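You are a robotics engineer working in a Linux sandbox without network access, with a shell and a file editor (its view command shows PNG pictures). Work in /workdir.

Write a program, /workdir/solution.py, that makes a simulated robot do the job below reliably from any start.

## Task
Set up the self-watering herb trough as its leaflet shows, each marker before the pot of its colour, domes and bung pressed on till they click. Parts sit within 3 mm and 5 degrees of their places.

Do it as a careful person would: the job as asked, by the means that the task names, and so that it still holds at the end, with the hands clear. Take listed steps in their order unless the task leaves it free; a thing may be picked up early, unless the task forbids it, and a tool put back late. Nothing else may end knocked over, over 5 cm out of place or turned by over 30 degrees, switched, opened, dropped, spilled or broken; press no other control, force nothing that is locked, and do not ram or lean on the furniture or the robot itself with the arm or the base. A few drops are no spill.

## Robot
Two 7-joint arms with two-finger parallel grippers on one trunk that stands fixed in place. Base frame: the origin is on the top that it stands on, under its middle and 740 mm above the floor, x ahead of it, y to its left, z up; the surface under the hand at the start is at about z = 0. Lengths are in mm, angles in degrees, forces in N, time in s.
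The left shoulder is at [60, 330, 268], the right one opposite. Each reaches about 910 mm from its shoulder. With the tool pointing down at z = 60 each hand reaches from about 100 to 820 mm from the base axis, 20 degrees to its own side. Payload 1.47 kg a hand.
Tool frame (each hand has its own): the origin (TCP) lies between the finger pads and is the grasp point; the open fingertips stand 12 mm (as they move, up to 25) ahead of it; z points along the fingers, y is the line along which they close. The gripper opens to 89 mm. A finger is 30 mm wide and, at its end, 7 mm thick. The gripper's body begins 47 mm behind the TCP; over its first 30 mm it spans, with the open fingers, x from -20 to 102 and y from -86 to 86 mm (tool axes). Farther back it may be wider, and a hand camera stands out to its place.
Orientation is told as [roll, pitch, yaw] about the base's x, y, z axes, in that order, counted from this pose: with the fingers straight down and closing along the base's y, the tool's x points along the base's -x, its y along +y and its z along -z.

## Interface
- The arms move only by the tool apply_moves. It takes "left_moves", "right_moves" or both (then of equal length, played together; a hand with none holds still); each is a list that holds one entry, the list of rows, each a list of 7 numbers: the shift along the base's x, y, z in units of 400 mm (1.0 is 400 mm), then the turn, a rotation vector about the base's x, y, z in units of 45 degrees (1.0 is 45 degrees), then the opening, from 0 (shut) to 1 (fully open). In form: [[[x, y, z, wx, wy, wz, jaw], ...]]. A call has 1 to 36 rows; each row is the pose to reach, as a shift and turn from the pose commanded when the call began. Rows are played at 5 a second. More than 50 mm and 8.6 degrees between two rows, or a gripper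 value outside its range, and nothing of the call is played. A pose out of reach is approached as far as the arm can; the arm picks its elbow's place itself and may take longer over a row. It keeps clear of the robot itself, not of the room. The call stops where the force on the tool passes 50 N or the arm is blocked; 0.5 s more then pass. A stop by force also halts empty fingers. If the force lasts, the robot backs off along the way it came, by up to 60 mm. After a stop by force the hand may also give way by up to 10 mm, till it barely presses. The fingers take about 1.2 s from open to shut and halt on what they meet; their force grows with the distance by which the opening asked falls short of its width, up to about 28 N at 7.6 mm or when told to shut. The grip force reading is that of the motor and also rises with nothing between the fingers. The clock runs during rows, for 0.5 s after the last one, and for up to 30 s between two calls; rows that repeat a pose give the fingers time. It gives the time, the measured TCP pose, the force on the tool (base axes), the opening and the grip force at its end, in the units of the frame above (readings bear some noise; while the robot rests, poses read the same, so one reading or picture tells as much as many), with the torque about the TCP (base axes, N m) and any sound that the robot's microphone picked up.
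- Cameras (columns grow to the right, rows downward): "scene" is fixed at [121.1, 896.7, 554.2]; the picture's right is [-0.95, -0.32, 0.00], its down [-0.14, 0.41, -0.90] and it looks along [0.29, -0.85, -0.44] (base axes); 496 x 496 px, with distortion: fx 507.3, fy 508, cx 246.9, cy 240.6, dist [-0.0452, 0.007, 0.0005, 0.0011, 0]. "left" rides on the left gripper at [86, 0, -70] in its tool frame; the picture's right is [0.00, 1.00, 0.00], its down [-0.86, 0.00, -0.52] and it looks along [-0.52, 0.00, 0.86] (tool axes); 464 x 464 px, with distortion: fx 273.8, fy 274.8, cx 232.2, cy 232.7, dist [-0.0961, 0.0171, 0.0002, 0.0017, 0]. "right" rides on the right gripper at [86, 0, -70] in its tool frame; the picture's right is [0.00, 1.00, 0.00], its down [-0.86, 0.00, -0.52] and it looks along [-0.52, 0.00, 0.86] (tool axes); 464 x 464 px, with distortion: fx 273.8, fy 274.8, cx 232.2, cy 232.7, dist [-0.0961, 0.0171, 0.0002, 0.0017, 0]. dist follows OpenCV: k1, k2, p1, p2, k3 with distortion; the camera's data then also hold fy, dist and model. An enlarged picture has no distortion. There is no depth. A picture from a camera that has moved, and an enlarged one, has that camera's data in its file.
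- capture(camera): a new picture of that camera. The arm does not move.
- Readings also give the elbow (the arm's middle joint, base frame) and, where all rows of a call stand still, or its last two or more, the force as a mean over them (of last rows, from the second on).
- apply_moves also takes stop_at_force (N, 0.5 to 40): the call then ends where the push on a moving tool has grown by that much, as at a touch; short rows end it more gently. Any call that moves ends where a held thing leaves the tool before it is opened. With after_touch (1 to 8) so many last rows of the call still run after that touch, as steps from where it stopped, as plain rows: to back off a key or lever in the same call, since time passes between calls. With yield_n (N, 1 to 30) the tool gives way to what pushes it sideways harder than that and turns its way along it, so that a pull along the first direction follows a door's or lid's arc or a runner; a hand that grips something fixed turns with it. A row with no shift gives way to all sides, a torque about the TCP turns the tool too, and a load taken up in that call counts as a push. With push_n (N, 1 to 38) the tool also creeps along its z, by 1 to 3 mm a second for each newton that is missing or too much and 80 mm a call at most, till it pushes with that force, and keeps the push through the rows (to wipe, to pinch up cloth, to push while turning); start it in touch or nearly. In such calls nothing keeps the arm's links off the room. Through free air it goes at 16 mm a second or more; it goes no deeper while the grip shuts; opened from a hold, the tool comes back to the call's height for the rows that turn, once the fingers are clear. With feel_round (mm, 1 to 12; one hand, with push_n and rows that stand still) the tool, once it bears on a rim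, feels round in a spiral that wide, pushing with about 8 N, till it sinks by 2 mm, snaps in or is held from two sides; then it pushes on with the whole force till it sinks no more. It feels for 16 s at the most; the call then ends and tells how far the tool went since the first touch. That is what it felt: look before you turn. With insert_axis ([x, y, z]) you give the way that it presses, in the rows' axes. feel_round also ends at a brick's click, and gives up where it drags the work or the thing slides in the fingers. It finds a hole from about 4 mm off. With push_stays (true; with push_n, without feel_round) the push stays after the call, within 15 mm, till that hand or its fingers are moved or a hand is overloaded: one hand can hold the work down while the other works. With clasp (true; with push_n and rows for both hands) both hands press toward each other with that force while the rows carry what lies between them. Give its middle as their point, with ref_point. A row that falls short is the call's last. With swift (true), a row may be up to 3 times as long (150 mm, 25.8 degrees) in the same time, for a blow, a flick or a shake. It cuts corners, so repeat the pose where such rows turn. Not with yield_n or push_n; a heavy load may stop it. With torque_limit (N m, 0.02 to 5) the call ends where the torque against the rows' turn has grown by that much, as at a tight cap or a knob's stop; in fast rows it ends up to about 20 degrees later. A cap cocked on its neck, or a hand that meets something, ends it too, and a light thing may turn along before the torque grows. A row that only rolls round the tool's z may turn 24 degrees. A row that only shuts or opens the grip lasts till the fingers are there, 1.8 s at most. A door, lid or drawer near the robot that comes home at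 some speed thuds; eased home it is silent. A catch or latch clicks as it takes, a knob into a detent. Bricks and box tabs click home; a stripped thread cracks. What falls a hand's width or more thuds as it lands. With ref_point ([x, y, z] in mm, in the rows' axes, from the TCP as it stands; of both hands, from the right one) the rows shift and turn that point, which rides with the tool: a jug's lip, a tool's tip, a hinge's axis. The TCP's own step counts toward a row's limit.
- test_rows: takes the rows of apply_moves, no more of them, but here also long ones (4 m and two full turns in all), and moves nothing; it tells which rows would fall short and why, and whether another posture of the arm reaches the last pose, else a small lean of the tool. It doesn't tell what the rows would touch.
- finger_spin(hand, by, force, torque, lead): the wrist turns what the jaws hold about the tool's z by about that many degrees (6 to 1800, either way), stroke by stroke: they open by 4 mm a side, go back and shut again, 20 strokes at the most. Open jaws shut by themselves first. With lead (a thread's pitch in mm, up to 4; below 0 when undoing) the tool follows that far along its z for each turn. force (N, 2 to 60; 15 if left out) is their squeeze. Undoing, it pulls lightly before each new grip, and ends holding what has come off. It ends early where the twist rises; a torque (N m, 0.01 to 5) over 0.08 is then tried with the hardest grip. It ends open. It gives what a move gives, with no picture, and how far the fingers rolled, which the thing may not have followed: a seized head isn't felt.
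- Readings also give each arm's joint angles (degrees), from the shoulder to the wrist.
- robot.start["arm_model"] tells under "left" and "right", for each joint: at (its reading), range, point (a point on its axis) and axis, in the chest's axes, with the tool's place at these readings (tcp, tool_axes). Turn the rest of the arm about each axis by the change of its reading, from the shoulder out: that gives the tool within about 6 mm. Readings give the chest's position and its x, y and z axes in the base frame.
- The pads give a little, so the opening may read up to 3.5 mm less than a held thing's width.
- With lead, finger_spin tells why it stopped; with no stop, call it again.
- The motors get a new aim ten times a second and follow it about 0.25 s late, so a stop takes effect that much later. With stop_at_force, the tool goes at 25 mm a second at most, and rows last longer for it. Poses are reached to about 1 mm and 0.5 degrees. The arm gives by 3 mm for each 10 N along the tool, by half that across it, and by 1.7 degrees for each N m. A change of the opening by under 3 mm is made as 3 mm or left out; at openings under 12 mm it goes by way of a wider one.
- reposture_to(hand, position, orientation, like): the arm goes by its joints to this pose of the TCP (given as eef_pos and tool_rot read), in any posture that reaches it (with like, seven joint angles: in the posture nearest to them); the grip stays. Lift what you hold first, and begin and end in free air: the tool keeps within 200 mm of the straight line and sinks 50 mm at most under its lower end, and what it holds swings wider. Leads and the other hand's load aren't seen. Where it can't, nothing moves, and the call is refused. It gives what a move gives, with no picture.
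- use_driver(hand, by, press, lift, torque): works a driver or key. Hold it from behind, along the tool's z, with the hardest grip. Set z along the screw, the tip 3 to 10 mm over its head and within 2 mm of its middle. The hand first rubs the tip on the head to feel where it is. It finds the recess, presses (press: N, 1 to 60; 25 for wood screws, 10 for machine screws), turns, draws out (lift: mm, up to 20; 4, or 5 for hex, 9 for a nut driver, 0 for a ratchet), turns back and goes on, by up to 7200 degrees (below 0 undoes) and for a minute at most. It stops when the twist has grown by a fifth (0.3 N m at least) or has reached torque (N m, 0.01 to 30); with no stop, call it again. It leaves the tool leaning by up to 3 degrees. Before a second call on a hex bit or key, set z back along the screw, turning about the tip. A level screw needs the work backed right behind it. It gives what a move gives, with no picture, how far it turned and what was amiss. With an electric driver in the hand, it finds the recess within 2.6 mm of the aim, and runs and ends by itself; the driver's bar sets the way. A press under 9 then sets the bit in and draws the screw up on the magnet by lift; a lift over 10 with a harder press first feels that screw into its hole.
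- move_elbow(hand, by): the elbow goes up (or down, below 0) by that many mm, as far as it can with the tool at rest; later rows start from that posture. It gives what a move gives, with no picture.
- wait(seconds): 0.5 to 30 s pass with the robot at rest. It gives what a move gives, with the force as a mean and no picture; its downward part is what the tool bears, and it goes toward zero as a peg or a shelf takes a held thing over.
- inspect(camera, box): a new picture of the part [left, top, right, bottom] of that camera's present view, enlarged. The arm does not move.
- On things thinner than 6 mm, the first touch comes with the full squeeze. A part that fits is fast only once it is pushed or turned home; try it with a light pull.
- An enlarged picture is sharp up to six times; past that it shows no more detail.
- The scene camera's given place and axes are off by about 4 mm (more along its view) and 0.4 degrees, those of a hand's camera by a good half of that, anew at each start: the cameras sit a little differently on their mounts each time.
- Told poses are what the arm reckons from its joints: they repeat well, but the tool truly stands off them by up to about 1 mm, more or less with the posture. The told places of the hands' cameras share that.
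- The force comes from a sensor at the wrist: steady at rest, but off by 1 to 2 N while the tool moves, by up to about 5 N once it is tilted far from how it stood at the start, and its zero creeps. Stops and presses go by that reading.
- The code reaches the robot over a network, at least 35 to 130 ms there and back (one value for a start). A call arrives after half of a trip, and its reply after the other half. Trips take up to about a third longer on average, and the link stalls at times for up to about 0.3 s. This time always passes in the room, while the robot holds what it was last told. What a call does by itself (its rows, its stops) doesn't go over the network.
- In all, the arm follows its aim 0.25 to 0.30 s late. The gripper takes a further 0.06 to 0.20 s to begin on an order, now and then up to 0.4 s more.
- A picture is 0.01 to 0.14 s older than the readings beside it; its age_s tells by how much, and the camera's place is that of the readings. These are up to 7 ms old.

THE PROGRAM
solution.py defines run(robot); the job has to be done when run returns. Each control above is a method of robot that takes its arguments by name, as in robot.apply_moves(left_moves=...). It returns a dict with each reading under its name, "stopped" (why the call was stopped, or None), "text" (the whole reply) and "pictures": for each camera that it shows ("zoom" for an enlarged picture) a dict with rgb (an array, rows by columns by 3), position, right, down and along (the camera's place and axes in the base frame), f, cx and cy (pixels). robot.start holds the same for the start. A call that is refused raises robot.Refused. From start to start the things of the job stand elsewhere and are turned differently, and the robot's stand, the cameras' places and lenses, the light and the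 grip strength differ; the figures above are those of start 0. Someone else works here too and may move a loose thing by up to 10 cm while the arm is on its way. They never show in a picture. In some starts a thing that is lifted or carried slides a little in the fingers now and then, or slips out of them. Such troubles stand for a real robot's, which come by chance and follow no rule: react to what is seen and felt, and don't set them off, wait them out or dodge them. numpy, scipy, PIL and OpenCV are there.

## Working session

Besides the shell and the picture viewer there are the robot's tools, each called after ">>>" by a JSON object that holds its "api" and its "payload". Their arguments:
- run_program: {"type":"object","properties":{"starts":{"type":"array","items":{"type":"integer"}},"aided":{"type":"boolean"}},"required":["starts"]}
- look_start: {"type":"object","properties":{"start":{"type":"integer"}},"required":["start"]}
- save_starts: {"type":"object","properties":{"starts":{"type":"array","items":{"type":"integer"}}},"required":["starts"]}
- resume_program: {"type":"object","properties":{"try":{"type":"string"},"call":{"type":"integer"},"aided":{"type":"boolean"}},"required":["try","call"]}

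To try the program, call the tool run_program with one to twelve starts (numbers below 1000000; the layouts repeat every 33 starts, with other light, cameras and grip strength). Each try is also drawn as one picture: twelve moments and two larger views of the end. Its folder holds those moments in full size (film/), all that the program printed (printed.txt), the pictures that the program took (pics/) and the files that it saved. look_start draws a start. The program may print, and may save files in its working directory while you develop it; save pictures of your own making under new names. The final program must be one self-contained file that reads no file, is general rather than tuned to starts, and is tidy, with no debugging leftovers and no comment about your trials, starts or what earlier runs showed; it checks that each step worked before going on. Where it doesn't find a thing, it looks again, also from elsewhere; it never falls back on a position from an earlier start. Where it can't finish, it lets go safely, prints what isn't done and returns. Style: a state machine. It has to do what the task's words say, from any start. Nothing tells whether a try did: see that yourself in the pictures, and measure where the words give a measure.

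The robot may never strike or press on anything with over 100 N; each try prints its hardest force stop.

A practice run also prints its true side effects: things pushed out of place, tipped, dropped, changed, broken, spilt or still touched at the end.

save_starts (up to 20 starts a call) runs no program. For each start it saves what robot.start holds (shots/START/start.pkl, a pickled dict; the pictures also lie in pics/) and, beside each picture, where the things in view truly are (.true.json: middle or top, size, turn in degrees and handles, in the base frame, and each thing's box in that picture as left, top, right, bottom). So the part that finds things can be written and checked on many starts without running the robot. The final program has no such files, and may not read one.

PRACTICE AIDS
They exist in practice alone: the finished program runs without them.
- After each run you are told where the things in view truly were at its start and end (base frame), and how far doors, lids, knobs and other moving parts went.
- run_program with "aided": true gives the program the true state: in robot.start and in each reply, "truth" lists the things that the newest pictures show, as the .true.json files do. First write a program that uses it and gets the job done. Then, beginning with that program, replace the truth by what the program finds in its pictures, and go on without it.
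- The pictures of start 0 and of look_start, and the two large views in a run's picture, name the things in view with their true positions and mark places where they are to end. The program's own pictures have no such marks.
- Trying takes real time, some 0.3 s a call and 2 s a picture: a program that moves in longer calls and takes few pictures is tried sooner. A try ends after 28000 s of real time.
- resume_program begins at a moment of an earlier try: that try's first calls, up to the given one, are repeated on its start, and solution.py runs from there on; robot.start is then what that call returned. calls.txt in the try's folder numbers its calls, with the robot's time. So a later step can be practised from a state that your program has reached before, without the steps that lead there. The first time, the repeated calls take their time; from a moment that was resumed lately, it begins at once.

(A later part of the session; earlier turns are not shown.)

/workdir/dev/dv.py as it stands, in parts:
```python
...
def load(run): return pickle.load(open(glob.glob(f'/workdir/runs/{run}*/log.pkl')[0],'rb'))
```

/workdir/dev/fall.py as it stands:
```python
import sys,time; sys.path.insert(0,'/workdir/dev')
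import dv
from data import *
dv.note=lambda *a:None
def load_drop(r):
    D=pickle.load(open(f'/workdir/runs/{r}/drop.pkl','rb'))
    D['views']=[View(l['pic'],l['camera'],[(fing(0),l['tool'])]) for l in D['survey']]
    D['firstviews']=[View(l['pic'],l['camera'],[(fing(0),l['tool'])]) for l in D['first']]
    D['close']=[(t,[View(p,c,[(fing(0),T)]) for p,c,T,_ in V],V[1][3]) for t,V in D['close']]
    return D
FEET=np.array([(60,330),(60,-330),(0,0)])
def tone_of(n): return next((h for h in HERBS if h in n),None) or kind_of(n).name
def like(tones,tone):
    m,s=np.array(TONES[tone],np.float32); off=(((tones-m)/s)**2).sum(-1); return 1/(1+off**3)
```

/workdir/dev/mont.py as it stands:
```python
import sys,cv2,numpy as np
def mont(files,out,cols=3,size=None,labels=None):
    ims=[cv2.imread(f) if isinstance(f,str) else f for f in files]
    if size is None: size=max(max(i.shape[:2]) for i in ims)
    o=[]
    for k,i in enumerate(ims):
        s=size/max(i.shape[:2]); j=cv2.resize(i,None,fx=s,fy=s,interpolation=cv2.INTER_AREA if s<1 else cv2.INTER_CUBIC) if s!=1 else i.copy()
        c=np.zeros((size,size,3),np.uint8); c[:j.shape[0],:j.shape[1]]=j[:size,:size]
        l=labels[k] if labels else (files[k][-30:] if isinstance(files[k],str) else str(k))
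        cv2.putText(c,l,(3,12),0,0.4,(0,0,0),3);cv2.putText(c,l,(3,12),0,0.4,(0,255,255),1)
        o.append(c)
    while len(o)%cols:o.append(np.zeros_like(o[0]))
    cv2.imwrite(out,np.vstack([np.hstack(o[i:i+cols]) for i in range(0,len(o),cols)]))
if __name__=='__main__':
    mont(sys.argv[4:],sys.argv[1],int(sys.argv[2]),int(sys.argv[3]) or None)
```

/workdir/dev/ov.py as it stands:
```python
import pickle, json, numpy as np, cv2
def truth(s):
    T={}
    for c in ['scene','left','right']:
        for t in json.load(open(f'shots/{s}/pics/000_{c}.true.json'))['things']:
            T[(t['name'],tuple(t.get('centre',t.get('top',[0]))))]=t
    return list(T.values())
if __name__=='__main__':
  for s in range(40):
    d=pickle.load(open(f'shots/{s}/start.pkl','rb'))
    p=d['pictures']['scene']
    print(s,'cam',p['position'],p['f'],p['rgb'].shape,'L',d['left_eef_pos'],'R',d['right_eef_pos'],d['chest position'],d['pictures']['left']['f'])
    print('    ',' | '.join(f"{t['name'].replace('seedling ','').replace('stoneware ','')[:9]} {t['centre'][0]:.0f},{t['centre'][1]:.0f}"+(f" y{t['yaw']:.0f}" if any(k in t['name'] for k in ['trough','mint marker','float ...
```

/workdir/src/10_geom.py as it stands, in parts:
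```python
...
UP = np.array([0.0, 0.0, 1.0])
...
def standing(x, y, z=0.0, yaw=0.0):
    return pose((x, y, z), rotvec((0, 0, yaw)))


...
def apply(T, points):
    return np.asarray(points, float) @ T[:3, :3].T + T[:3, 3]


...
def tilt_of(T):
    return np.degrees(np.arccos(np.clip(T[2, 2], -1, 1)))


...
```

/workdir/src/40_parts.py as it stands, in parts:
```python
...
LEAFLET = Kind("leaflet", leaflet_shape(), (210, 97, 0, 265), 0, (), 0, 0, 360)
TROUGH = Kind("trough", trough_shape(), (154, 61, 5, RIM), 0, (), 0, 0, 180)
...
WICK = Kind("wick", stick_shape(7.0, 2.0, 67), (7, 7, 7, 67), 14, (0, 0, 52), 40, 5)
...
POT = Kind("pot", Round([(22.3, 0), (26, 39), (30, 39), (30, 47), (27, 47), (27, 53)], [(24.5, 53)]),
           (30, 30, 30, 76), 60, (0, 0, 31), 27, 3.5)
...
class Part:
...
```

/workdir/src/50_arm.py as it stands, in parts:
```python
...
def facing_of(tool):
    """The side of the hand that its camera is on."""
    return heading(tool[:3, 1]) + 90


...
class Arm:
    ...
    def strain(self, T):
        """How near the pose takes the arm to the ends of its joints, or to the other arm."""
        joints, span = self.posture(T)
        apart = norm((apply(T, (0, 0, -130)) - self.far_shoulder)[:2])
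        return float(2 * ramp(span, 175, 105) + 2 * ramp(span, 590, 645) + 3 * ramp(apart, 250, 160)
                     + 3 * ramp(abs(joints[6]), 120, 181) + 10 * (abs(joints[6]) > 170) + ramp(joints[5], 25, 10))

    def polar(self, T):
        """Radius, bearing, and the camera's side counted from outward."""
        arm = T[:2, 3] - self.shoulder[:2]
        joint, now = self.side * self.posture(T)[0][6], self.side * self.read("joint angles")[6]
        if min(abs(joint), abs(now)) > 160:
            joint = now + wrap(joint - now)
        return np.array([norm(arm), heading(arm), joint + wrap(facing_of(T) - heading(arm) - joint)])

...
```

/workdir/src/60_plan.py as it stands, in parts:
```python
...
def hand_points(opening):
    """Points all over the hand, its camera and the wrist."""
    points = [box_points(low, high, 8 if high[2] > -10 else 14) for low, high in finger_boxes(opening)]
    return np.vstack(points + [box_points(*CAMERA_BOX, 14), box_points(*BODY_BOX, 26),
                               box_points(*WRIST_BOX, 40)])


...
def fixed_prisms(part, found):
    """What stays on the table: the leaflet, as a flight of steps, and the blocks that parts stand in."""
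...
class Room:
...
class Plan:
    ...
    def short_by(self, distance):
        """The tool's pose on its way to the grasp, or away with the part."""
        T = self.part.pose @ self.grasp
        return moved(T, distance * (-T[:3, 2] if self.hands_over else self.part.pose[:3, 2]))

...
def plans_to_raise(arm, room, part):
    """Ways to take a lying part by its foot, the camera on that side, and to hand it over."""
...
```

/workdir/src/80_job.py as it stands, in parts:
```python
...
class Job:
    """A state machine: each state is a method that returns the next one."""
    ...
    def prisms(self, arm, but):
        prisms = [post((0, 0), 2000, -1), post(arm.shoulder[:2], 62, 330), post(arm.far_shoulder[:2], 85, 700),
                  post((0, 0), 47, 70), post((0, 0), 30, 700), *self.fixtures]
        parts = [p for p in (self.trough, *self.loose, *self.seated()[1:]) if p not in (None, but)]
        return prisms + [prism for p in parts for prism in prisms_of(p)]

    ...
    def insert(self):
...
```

```bash
cd /workdir; ls runs/033_start0; tail -5 runs/033_start0/calls.txt | cut -c1-300; cat runs/033_start0/printed.txt | tail; cat /tmp/t6.py; cat /tmp/t4.py; cat dev/data.py; cat shots/32/pics/000_scene.true.json | head -50
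```

```text
ov_000.jpg
ov_001.jpg
ov_002.jpg
ov_003.jpg
ov_004.jpg
ov_005.jpg
ov_006.jpg
ov_007.jpg
ov_008.jpg
ov_009.jpg
ov_010.jpg
ov_011.jpg
ov_012.jpg
ov_013.jpg
ov_014.jpg
ov_015.jpg
ov_016.jpg
ov_017.jpg
ov_018.jpg
ov_019.jpg
ov_020.jpg
ov_021.jpg
ov_022.jpg
ov_023.jpg
ov_024.jpg
ov_025.jpg
ov_026.jpg
ov_027.jpg
ov_028.jpg
ov_029.jpg
ov_030.jpg
ov_031.jpg
ov_032.jpg
ov_033.jpg
pics
printed.txt
solution.py
import sys; sys.path.insert(0,"/workdir/dev")
from fall import *
l=[l for l in load('030_start128') if l['tag']=='study'][0]
V=[View(p,c) for p,c,_ in l['views']]
part=fits_near(V,[],l['wood'],Part(DOME,l['lead']))[0]; print(part.pose)
class R: start=pickle.load(open(f'shots/0/start.pkl','rb'))
J=Job(R)
for arm in J.arms:
    room=Room(J.prisms(arm,None))
    for p in plans_to_raise(arm,room,part):
        T=p.short_by(0); pts=apply(T,hand_points(p.spread)-3.5*UP)
        print(arm.name,p.lean,round(p.cost,1),round(arm.strain(T),1),arm.posture(T),arm.polar(T),round(180-tilt_of(T)),pts[:,2].min())
J.fixtures=fixed_prisms(Part(LEAFLET,standing(647,-120,0,-91)),[])
arm=J.arms[1]; room=Room(J.prisms(arm,None))
for p in plans_to_raise(arm,room,part): print(p.cost)
print(J.arms[1].link.robot.start['arm_model']['right'].keys(), J.arms[1].link.robot.start['arm_model']['right']['range'])
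import sys; sys.path.insert(0,"/workdir/dev")
from fall import *
rng=np.random.default_rng(1)
for r in sys.argv[1:]:
    D=load_drop(r)
    for i,(t0,V,tr) in enumerate(D['close']):
        k=kind_of(t0['name']); t=min([t for t in tr if t['name']==t0['name']],key=lambda t:norm(np.array(t['centre'])-t0['centre']))
        herb=next((h for h in HERBS if h in t0['name']),'')
        wood=np.median([wood_in(v) for v in D['views'] if abs(v.focal[0]-D['views'][0].focal[0])<1e9],0)
        spot=standing(*(np.array(t['centre'][:2])+rng.uniform(-1,1,2)*(55 if k is DECK else 20)),0,t['yaw']+rng.uniform(-20,20))
        c=time.time(); F=fits_near(V,[],wood,Part(k,spot,herb)); T,sc,hue=F[0]; e=apply(T,k.middle)-t['centre']; dt=tilt_of(T)-t['tilt']
        if k in(WICK,FLOAT): dt=abs(tilt_of(T)-90)-abs(t['tilt']-90)
        out=''
        if k is not DECK:
            k2=[x for x in (WICK,BUNG,MARKER,FLOAT,DOME,POT) if x is not k][i%5]
            F2=fits_near(V,[],wood,Part(k2,spot,(herb or 'basil') if k2 in (MARKER,POT) else '')); out+=f" {k2.name} {np.round(F2[0][1:],2) if F2 else 0}"
        print(r[-3:],i,k.name,t['tilt'],e.round(1),round(dt,1),round(sc,2),round(hue,2),round(time.time()-c),'BAD'*int(norm(e)>4 or abs(dt)>6),'| false',out,flush=True)
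import sys; sys.path.insert(0,'/workdir/dev')
from dv import *
import os
from ov import truth as shot_truth
NAMES={'stoneware trough':TROUGH,'trough deck':DECK,'wick stick':WICK,'level float':FLOAT,'filler bung':BUNG,'seedling dome':DOME}
def kind_of(n): return NAMES.get(n) or (POT if n.endswith('seedling pot') else MARKER if n.endswith('marker') else None)
def tpose(t): return standing(*t['centre'][:2],t['foot_top_z'][0],t['yaw'])
def fing(op): return Blocky([np.zeros((0,6))],finger_boxes(op)+[((-20,-86,-100),(58,86,-47))])
def survey_data(d):
    L=[l for l in pickle.load(open(d+'/log.pkl','rb')) if l['tag']=='survey' and 'camera' in l][:10]
    s=int(d.split('start')[1]); tr={}
    for t in [t for l in L for t in l['truth'] or []]+shot_truth(s%33): tr.setdefault((t['name'],tuple(t['centre'][:2])),t)
    return [View(l['pic'],l['camera'],[(fing(0),l['tool'])]) for l in L],list(tr.values())
def shot_data(s):
    class R: start=pickle.load(open(f'/workdir/shots/{s}/start.pkl','rb'))
    l=Link(R); A=[Arm(l,n) for n in('left','right')]
    return [View(R.start['pictures'][a.name],a.tool@MOUNT,[(fing(JAW),a.tool)]) for a in A],shot_truth(s)
{"time_s": 0.0, "things": [{"name": "stoneware trough", "centre": [339.0, -170.0, 27.0], "size": [308.0, 122.0, 53.0], "yaw": -92.0, "tilt": 0, "foot_top_z": [0.0, 53.0], "box": [139, 164, 245, 291]}, {"name": "trough deck", "centre": [480.0, -175.0, 10.0], "size": [290.0, 104.0, 20.0], "yaw": -90.0, "tilt": 0, "foot_top_z": [0.0, 20.0], "box": [206, 170, 308, 267]}, {"name": "wick stick", "centre": [149.0, 86.0, 39.0], "size": [14.0, 14.0, 67.0], "yaw": -104.0, "tilt": 0, "foot_top_z": [5.0, 72.0], "box": [62, 159, 74, 181]}, {"name": "basil seedling pot", "centre": [353.0, 138.0, 38.0], "size": [60.0, 60.0, 76.0], "yaw": 38.0, "tilt":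 0, "foot_top_z": [0.0, 76.0], "box": [138, 122, 164, 159]}, {"name": "basil marker", "centre": [285.0, -623.0, 29.0], "size": [46.0, 3.0, 48.0], "yaw": -92.0, "tilt": 1, "foot_top_z": [5.0, 53.0], "box": [253, 396, 267, 432]}, {"name": "wick stick", "centre": [137.0, 37.0, 39.0], "size": [14.0, 14.0, 67.0], "yaw": -104.0, "tilt": 0, "foot_top_z": [5.0, 72.0], "box": [61, 172, 72, 194]}, {"name": "mint seedling pot", "centre": [331.0, 304.0, 38.0], "size": [60.0, 60.0, 76.0], "yaw": -136.0, "tilt": 0, "foot_top_z": [0.0, 76.0], "box": [112, 96, 135, 128]}, {"name": "mint marker", "centre": [292.0, -463.0, 29.0], "size": [46.0, 3.0, 48.0], "yaw": -92.0, "tilt": 1, "foot_top_z": [5.0, 53.0], "box": [216, 315, 228, 345]}, {"name": "wick stick", "centre": [125.0, -11.0, 39.0], "size": [14.0, 14.0, 67.0], "yaw": -104.0, "tilt": 0, "foot_top_z": [5.0, 72.0], "box": [61, 186, 71, 208]}, {"name": "thyme seedling pot", "centre": [514.0, 115.0, 38.0], "size": [60.0, 60.0, 76.0], "yaw": -99.0, "tilt": 0, "foot_top_z": [0.0, 76.0], "box": [204, 116, 229, 149]}, {"name": "thyme marker", "centre": [288.0, -543.0, 29.0], "size": [46.0, 3.0, 48.0], "yaw": -92.0, "tilt": 1, "foot_top_z": [5.0, 53.0], "box": [233, 353, 246, 385]}, {"name": "seedling dome", "centre": [199.0, -202.0, 32.0], "size": [62.0, 62.0, 63.0], "yaw": 121.0, "tilt": 0, "foot_top_z": [0.0, 63.0], "box": [109, 235, 143, 273]}, {"name": "seedling dome", "centre": [566.0, -563.0, 32.0], "size": [62.0, 62.0, 63.0], "yaw": 13.0, "tilt": 0, "foot_top_z": [0.0, 63.0], "box": [377, 308, 417, 351]}, {"name": "seedling dome", "centre": [170.0, -421.0, 32.0], "size": [62.0, 62.0, 63.0], "yaw": -69.0, "tilt": 0, "foot_top_z": [0.0, 63.0], "box": [124, 324, 164, 368]}, {"name": "filler bung", "centre": [366.0, -363.0, 11.0], "size":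 [32.0, 32.0, 22.0], "yaw": 86.0, "tilt": 0, "foot_top_z": [0.0, 22.0], "box": [230, 278, 249, 296]}, {"name": "herb trough leaflet", "centre": [653.0, -151.0, 133.0], "size": [420.0, 193.0, 265.0], "yaw": -90.0, "tilt": 0, "foot_top_z": [0.0, 265.0], "box": [242, 35, 424, 261]}]}tail: cannot open 'runs/033_start0/calls.txt' for reading: No such file or directory
```

```bash
cd /workdir; python - <<'E'
import sys; sys.path.insert(0,'/workdir/dev')
import cv2,numpy as np
ims=[cv2.imread(f'shots/{s}/pics/000_scene.png') for s in (32,0,1,3,8,10)]
cv2.imwrite('/tmp/a.png',np.vstack([np.hstack(ims[:3]),np.hstack(ims[3:])]))
E
grep -n -A12 'DROP at \[321' runs/033_start32/log.txt | cut -c1-200 | head -40; grep -h ' fit ' runs/033_start32/log.txt | sed -E 's/ +/ /g; s/\[ /[/g' | awk '{k=$2; print}' | sort -u | cut -c1-100 | awk 'NR%3==0' | head -70
```

```text
53:   DROP at [321.7 -59.3  98.7]
54-  >>> carry -> check_grip t=198.9
55-  >>> check_grip -> recover t=200.2
56-   LYING wick stick [490.0, -41.0, 7.0] 90
57-     fit wick [391.6 -46.3  20.5] tilt 14 e 0.49 hue 0.75 low -13.2
58-     fit wick [390.5 -61.4  28.3] tilt 46 e 0.48 hue 0.57 low 1.4
59-     fit wick [389.5 -83.7  23.3] tilt 45 e 0.39 hue 0.47 low -3.9
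60-     fit wick [391.1 -64.4  50.8] tilt 77 e 0.49 hue 0.54 low 36.7
61-     fit wick [390.7 -67.3  46.8] tilt 90 e 0.46 hue 0.56 low 39.6
62-     fit wick [389.1 -97.8  46.5] tilt 88 e 0.45 hue 0.63 low 38.5
63-     fit wick [390.9 -63.8  46.8] tilt 91 e 0.57 hue 0.57 low 39.5
64-   study wick #12 near [357.  -76.8 136.5] -> [390.9 -63.8  46.8]  TRUE err [-99.1 -22.8  39.8] tilt 89.4/90 tilt 89
65-  >>> recover -> choose t=218.7
 fit deck [385.6 -173.3 50.9] tilt 38 e 0.36 hue 0.90 low -5.7
 fit deck [388.3 -174. 63. ] tilt 0 e 0.90 hue 0.92 low 60.8
 fit deck [389.2 -174.2 54.1] tilt 14 e 0.58 hue 0.87 low 26.3
 fit deck [393.1 -174.5 48.9] tilt 35 e 0.38 hue 0.80 low 15.7
 fit dome [358.6 -72.9 97.5] tilt 10 e 0.38 hue 0.73 low 61.2
 fit dome [362.8 -74.4 94. ] tilt 11 e 0.37 hue 0.68 low 57.1
 fit dome [512.6 -198.7 1.8] tilt 161 e 0.37 hue 0.02 low -30.1
 fit pot [268.5 60.7 28.8] tilt 85 e 0.49 hue 0.52 low -1.1
 fit pot [269.1 63. 28.6] tilt 79 e 0.72 hue 0.49 low -0.6
 fit wick [221.5 45.9 35.7] tilt 71 e 0.35 hue 0.58 low 18.9
 fit wick [390.5 -61.4 28.3] tilt 46 e 0.48 hue 0.57 low 1.4
 fit wick [391.1 -64.4 50.8] tilt 77 e 0.49 hue 0.54 low 36.7
 fit wick [488.5 -39.4 -0. ] tilt 64 e 0.46 hue 0.93 low -20.0
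 fit wick [489.4 -39.8 1. ] tilt 66 e 0.48 hue 0.98 low -18.1
 fit wick [489.6 -39.9 0.3] tilt 65 e 0.48 hue 0.98 low -19.3
 fit wick [489.8 -39.8 0.7] tilt 64 e 0.48 hue 0.99 low -19.4
 fit wick [490.3 -43.1 4.7] tilt 69 e 0.50 hue 0.99 low -13.0
 fit wick [490.5 -41. 7.1] tilt 90 e 0.79 hue 1.00 low 0.1
 fit wick [490.6 -40.9 7.5] tilt 90 e 0.79 hue 1.00 low 0.5
 fit wick [490.6 -41. 7.4] tilt 90 e 0.79 hue 1.00 low 0.4
 fit wick [490.6 -41. 7.5] tilt 90 e 0.79 hue 1.00 low 0.5
 fit wick [490.6 -41.1 6.8] tilt 90 e 0.79 hue 1.00 low -0.1
 fit wick [490.6 -41.1 6.9] tilt 90 e 0.79 hue 1.00 low -0.1
 fit wick [490.6 -41.1 7.4] tilt 90 e 0.80 hue 1.00 low 0.4
 fit wick [490.7 -40.9 7.4] tilt 90 e 0.79 hue 1.00 low 0.3
 fit wick [490.7 -41. 7.1] tilt 90 e 0.80 hue 1.00 low 0.1
 fit wick [490.8 -43.2 4.4] tilt 63 e 0.48 hue 1.00 low -16.3
 fit wick [490.9 -36. 14.9] tilt 62 e 0.52 hue 0.98 low -6.1
 fit wick [490.9 -48.2 3.3] tilt 52 e 0.39 hue 0.97 low -21.7
 fit wick [491.1 -38.4 13.4] tilt 63 e 0.53 hue 0.99 low -7.1
 fit wick [491.2 -38.4 14.5] tilt 60 e 0.49 hue 0.98 low -7.5
 fit wick [491.4 -38.3 13.9] tilt 62 e 0.51 hue 0.97 low -6.9
 fit wick [492. -36.2 16.9] tilt 51 e 0.47 hue 0.89 low -8.4
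```

View /tmp/a.png

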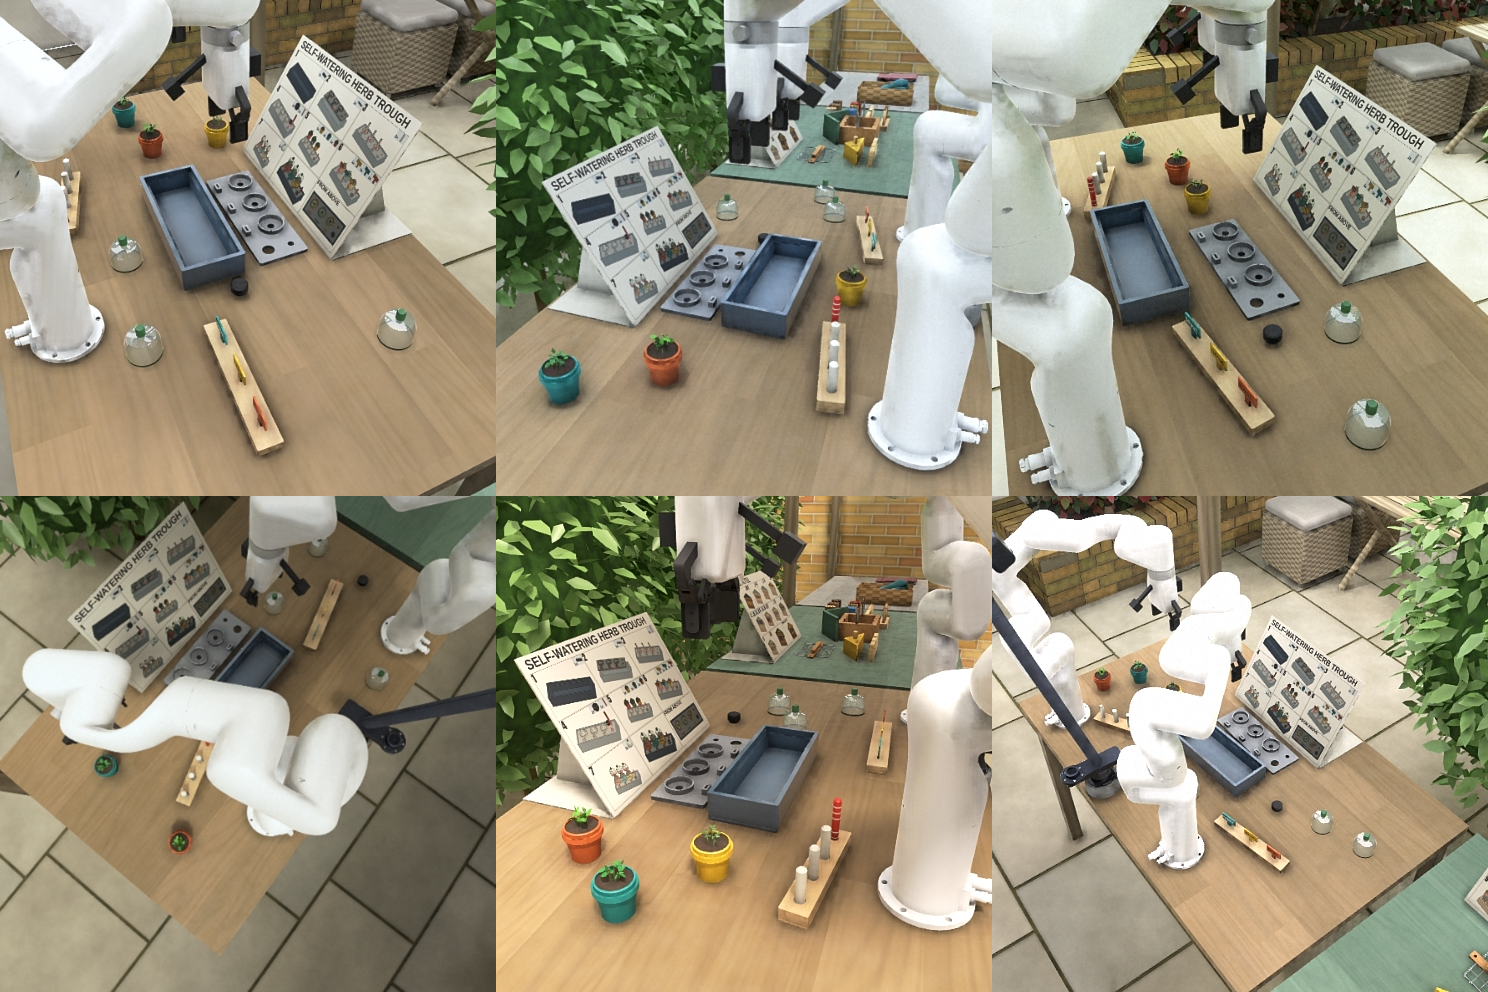

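```bash
cd /workdir; python - <<'E'
import sys; sys.path.insert(0,'/workdir/dev')
from dv import *
M=pickle.load(open('runs/033_start32/moves.pkl','rb'))
for n,s,g,e,o,r,F,m,q in M:
    if r and not o: print(n,s[:3,3].round(),'->',g[:3,3].round(),'end',e[:3,3].round(),'facing',round(facing_of(e)),r[:50],q.round())
import json
xs=[]
for s in range(33):
    for f in glob.glob(f'shots/{s}/pics/*.true.json'):
        for t in json.load(open(f))['things']: xs.append((t['name'],*t['centre'][:2]))
for n in sorted(set(x[0] for x in xs)):
    a=np.array([x[1:] for x in xs if x[0]==n]); print(n,a.min(0),a.max(0))
E
```

```text
right [ 314. -288.   87.] -> [ 314. -288.  162.] end [ 312. -289.  150.] facing 15 fell short [ -2. -40.  12. 164.   9.  56. -13.]
right [364. -71. 185.] -> [364. -71. 260.] end [361. -74. 242.] facing 45 fell short [ 19. -16.  20. 130.   6.  65. -10.]
left [316. 284. 340.] -> [743. 463. 135.] end [731. 438. 144.] facing -84 stopped in row 16 (left hand): the force on the to [-14.  48.   9.  61.  -7.  71. -90.]
left [731. 438. 144.] -> [743. 463. 135.] end [746. 442. 142.] facing -85 stopped in row 4 (left hand): the force on the too [-13.  48.   8.  61.  -9.  67. -90.]
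left [726. 441. 135.] -> [748. 429. 135.] end [742. 407. 140.] facing 34 stopped in row 8 (left hand): the force on the too [  0.  55. -12.  49.   6.  78.  25.]
left [742. 407. 140.] -> [748. 429. 135.] end [748. 386. 143.] facing 45 stopped in row 5 (left hand): the force on the too [  1.  61. -12.  38.   8.  86.  38.]
left [747. 387. 138.] -> [343. 613. 400.] end [688. 408. 169.] facing 32 stopped in row 5 (left hand): the force on the too [  2.  44. -12.  64.   2.  81.  25.]
left [670. 408. 191.] -> [343. 613. 400.] end [588. 460. 244.] facing 33 fell short [ -4.  21. -12.  86.   2.  81.  17.]
right [ 683. -389.  245.] -> [ 709. -368.  245.] end [ 711. -369.  282.] facing -3 fell short [-19.  40.  28.  56. -17.  85.   7.]
right [ 711. -369.  282.] -> [ 709. -368.  245.] end [ 712. -369.  281.] facing -3 stopped in row 5 (right hand): the force on the to [-16.  42.  25.  50. -17.  89.   6.]
right [ 360. -149.  184.] -> [ 360. -149.  259.] end [ 357. -151.  249.] facing 30 fell short [-27. -39.  47. 136.  28.  75. -25.]
left [316. 285. 340.] -> [100. 434. 185.] end [100. 434. 274.] facing -26 fell short [-18. -88. -17. 156. -18. 112. -51.]
left [100. 434. 274.] -> [100. 434. 185.] end [100. 434. 273.] facing -26 fell short [-19. -88. -17. 156. -18. 111. -51.]
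left [100. 434. 273.] -> [ 99. 435. 185.] end [ 99. 435. 229.] facing 70 fell short [-56. -87.  -7. 166.  -7. 101.  12.]
left [ 99. 435. 229.] -> [ 99. 435. 185.] end [100. 435. 228.] facing 70 fell short [-55. -87.  -6. 166.  -7. 100.  12.]
left [100. 435. 228.] -> [ 98. 434. 185.] end [ 98. 434. 267.] facing 165 fell short [-95. -84.  10. 158.  10. 105.  74.]
left [ 98. 434. 267.] -> [ 98. 434. 185.] end [ 98. 434. 265.] facing 164 fell short [-95. -84.  10. 159.  10. 105.  73.]
basil marker [ 138. -633.] [ 321. -212.]
basil seedling pot [  49. -190.] [560. 633.]
filler bung [ 105. -728.] [605.  37.]
herb trough leaflet [ 587. -151.] [653. 223.]
level float [ 73. -22.] [364. 447.]
mint marker [ 111. -475.] [311. -47.]
mint seedling pot [166.   9.] [567. 726.]
seedling dome [  34. -715.] [628. 116.]
stoneware trough [ 109. -235.] [345. 217.]
thyme marker [ 141. -554.] [ 298. -127.]
thyme seedling pot [  53. -234.] [548. 554.]
trough deck [ 368. -240.] [484. 342.]
wick block [234. 149.] [349. 415.]
wick stick [ 94. -11.] [353. 597.]
```

```bash
cd /workdir; cat > /tmp/t6.py <<'E'
import sys; sys.path.insert(0,"/workdir/dev")
from fall import *
L=load('033_start32')
l=[l for l in L if l['tag']=='study' and l['n']==28][0]
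part=Part(WICK,l['found'][0],fallen=True); print(part.pose)
class R: start=pickle.load(open(f'shots/32/start.pkl','rb'))
J=Job(R)
J.trough=Part(TROUGH,standing(340,-173,0,-93))
J.fixtures=fixed_prisms(Part(LEAFLET,standing(652,-152,0,-90)),[])
J.loose=[Part(POT,standing(514,115),'thyme'),Part(POT,standing(353,138),'basil')]
for arm in J.arms:
    room=Room(J.prisms(arm,None))
    for p in plans_to_raise(arm,room,part):
        T=p.short_by(0); pts=apply(T,hand_points(p.spread)-3.5*UP)
        print(arm.name,p.lean,round(p.cost,1),round(arm.strain(T),1),arm.polar(T),round(180-tilt_of(T)),pts[:,2].min())
E
python /tmp/t6.py; grep -A8 'study wick #28' runs/033_start32/log.txt | cut -c1-330
```

```text
[[  0.99   0.04  -0.14 495.4 ]
 [  0.14   0.01   0.99 -74.  ]
 [  0.04  -1.     0.     7.  ]
 [  0.     0.     0.     1.  ]]
left 80 0.7 0.0 [575.69 -41.39 -40.51] 10 3.1543344103844717
left 90 0.1 0.0 [578.4  -41.61 -40.28] 0 5.681017611353841
left 100 0.7 0.0 [581.12 -41.84 -40.05] 10 3.0973225738898797
left 110 2.0 0.0 [583.76 -42.06 -39.84] 20 0.6332752218562554
left 80 1.2 0.5 [560.72 -40.07 138.17] 10 3.150248941693672
left 90 0.4 0.3 [558.07 -39.82 137.93] 0 5.7339439791576226
left 100 0.7 0.0 [555.44 -39.58 137.68] 10 3.2072607781882567
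left 110 105.7 0.0 [552.89 -39.34 137.44] 20 0.7396859115091736
right 80 0.7 0.0 [ 514.52   32.89 -114.79] 10 3.1543344103844717
right 90 0.1 0.0 [ 513.04   32.53 -114.43] 0 5.681017611353841
right 100 0.7 0.0 [ 511.58   32.17 -114.06] 10 3.0973225738898797
right 110 2.0 0.0 [ 510.18   31.81 -113.71] 20 0.6332752218562554
right 80 0.7 0.0 [523.17  34.87  63.24] 10 3.150248941693672
right 90 0.1 0.0 [524.78  35.21  62.89] 0 5.7339439791576226
right 100 0.7 0.0 [526.41  35.56  62.54] 10 3.2072607781882567
right 110 104.7 0.0 [525.06  36.06  62.02] 22 -2.723242906207471
   study wick #28 near [488.  -15.2  38.5] -> [490.7 -40.8   7.1]  TRUE err [0.7 0.2 0.1] tilt 89.9/90 tilt 90
  >>> choose -> survey t=606.3
   stock False trough(340,-173,-93) leaflet(652,-152,-90) basilpot(353,138,0) mintpot(331,304,0) thymepot(514,115,0) dome(566,-563,-0) dome(171,-421,-0) dome(198,-202,0) float(112,-60,-0) bung(366,-363,0) basilmarker(285,-623,87) mintmarker(292,-463,87) thymemarker(288,-542,87)
   stock False trough(340,-173,-93) leaflet(652,-152,-90) basilpot(353,138,0) mintpot(331,304,-0) thymepot(513,114,0) dome(566,-562,-0) dome(198,-202,0) dome(170,-421,-0) float(112,-60,-0) bung(365,-363,0) basilmarker(285,-623,87) mintmarker(292,-463,87) thymemarker(288,-543,87)
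  >>> survey -> hunt t=715.2
     fit wick [490.9 -48.2   3.3] tilt 52 e 0.39 hue 0.97 low -21.7
     fit wick [491.1 -38.4  13.4] tilt 63 e 0.53 hue 0.99 low -7.1
     fit wick [488.5 -39.9  -0.5] tilt 65 e 0.45 hue 0.93 low -20.2
     fit wick [490.7 -41.1   7.2] tilt 90 e 0.80 hue 1.00 low 0.1
```

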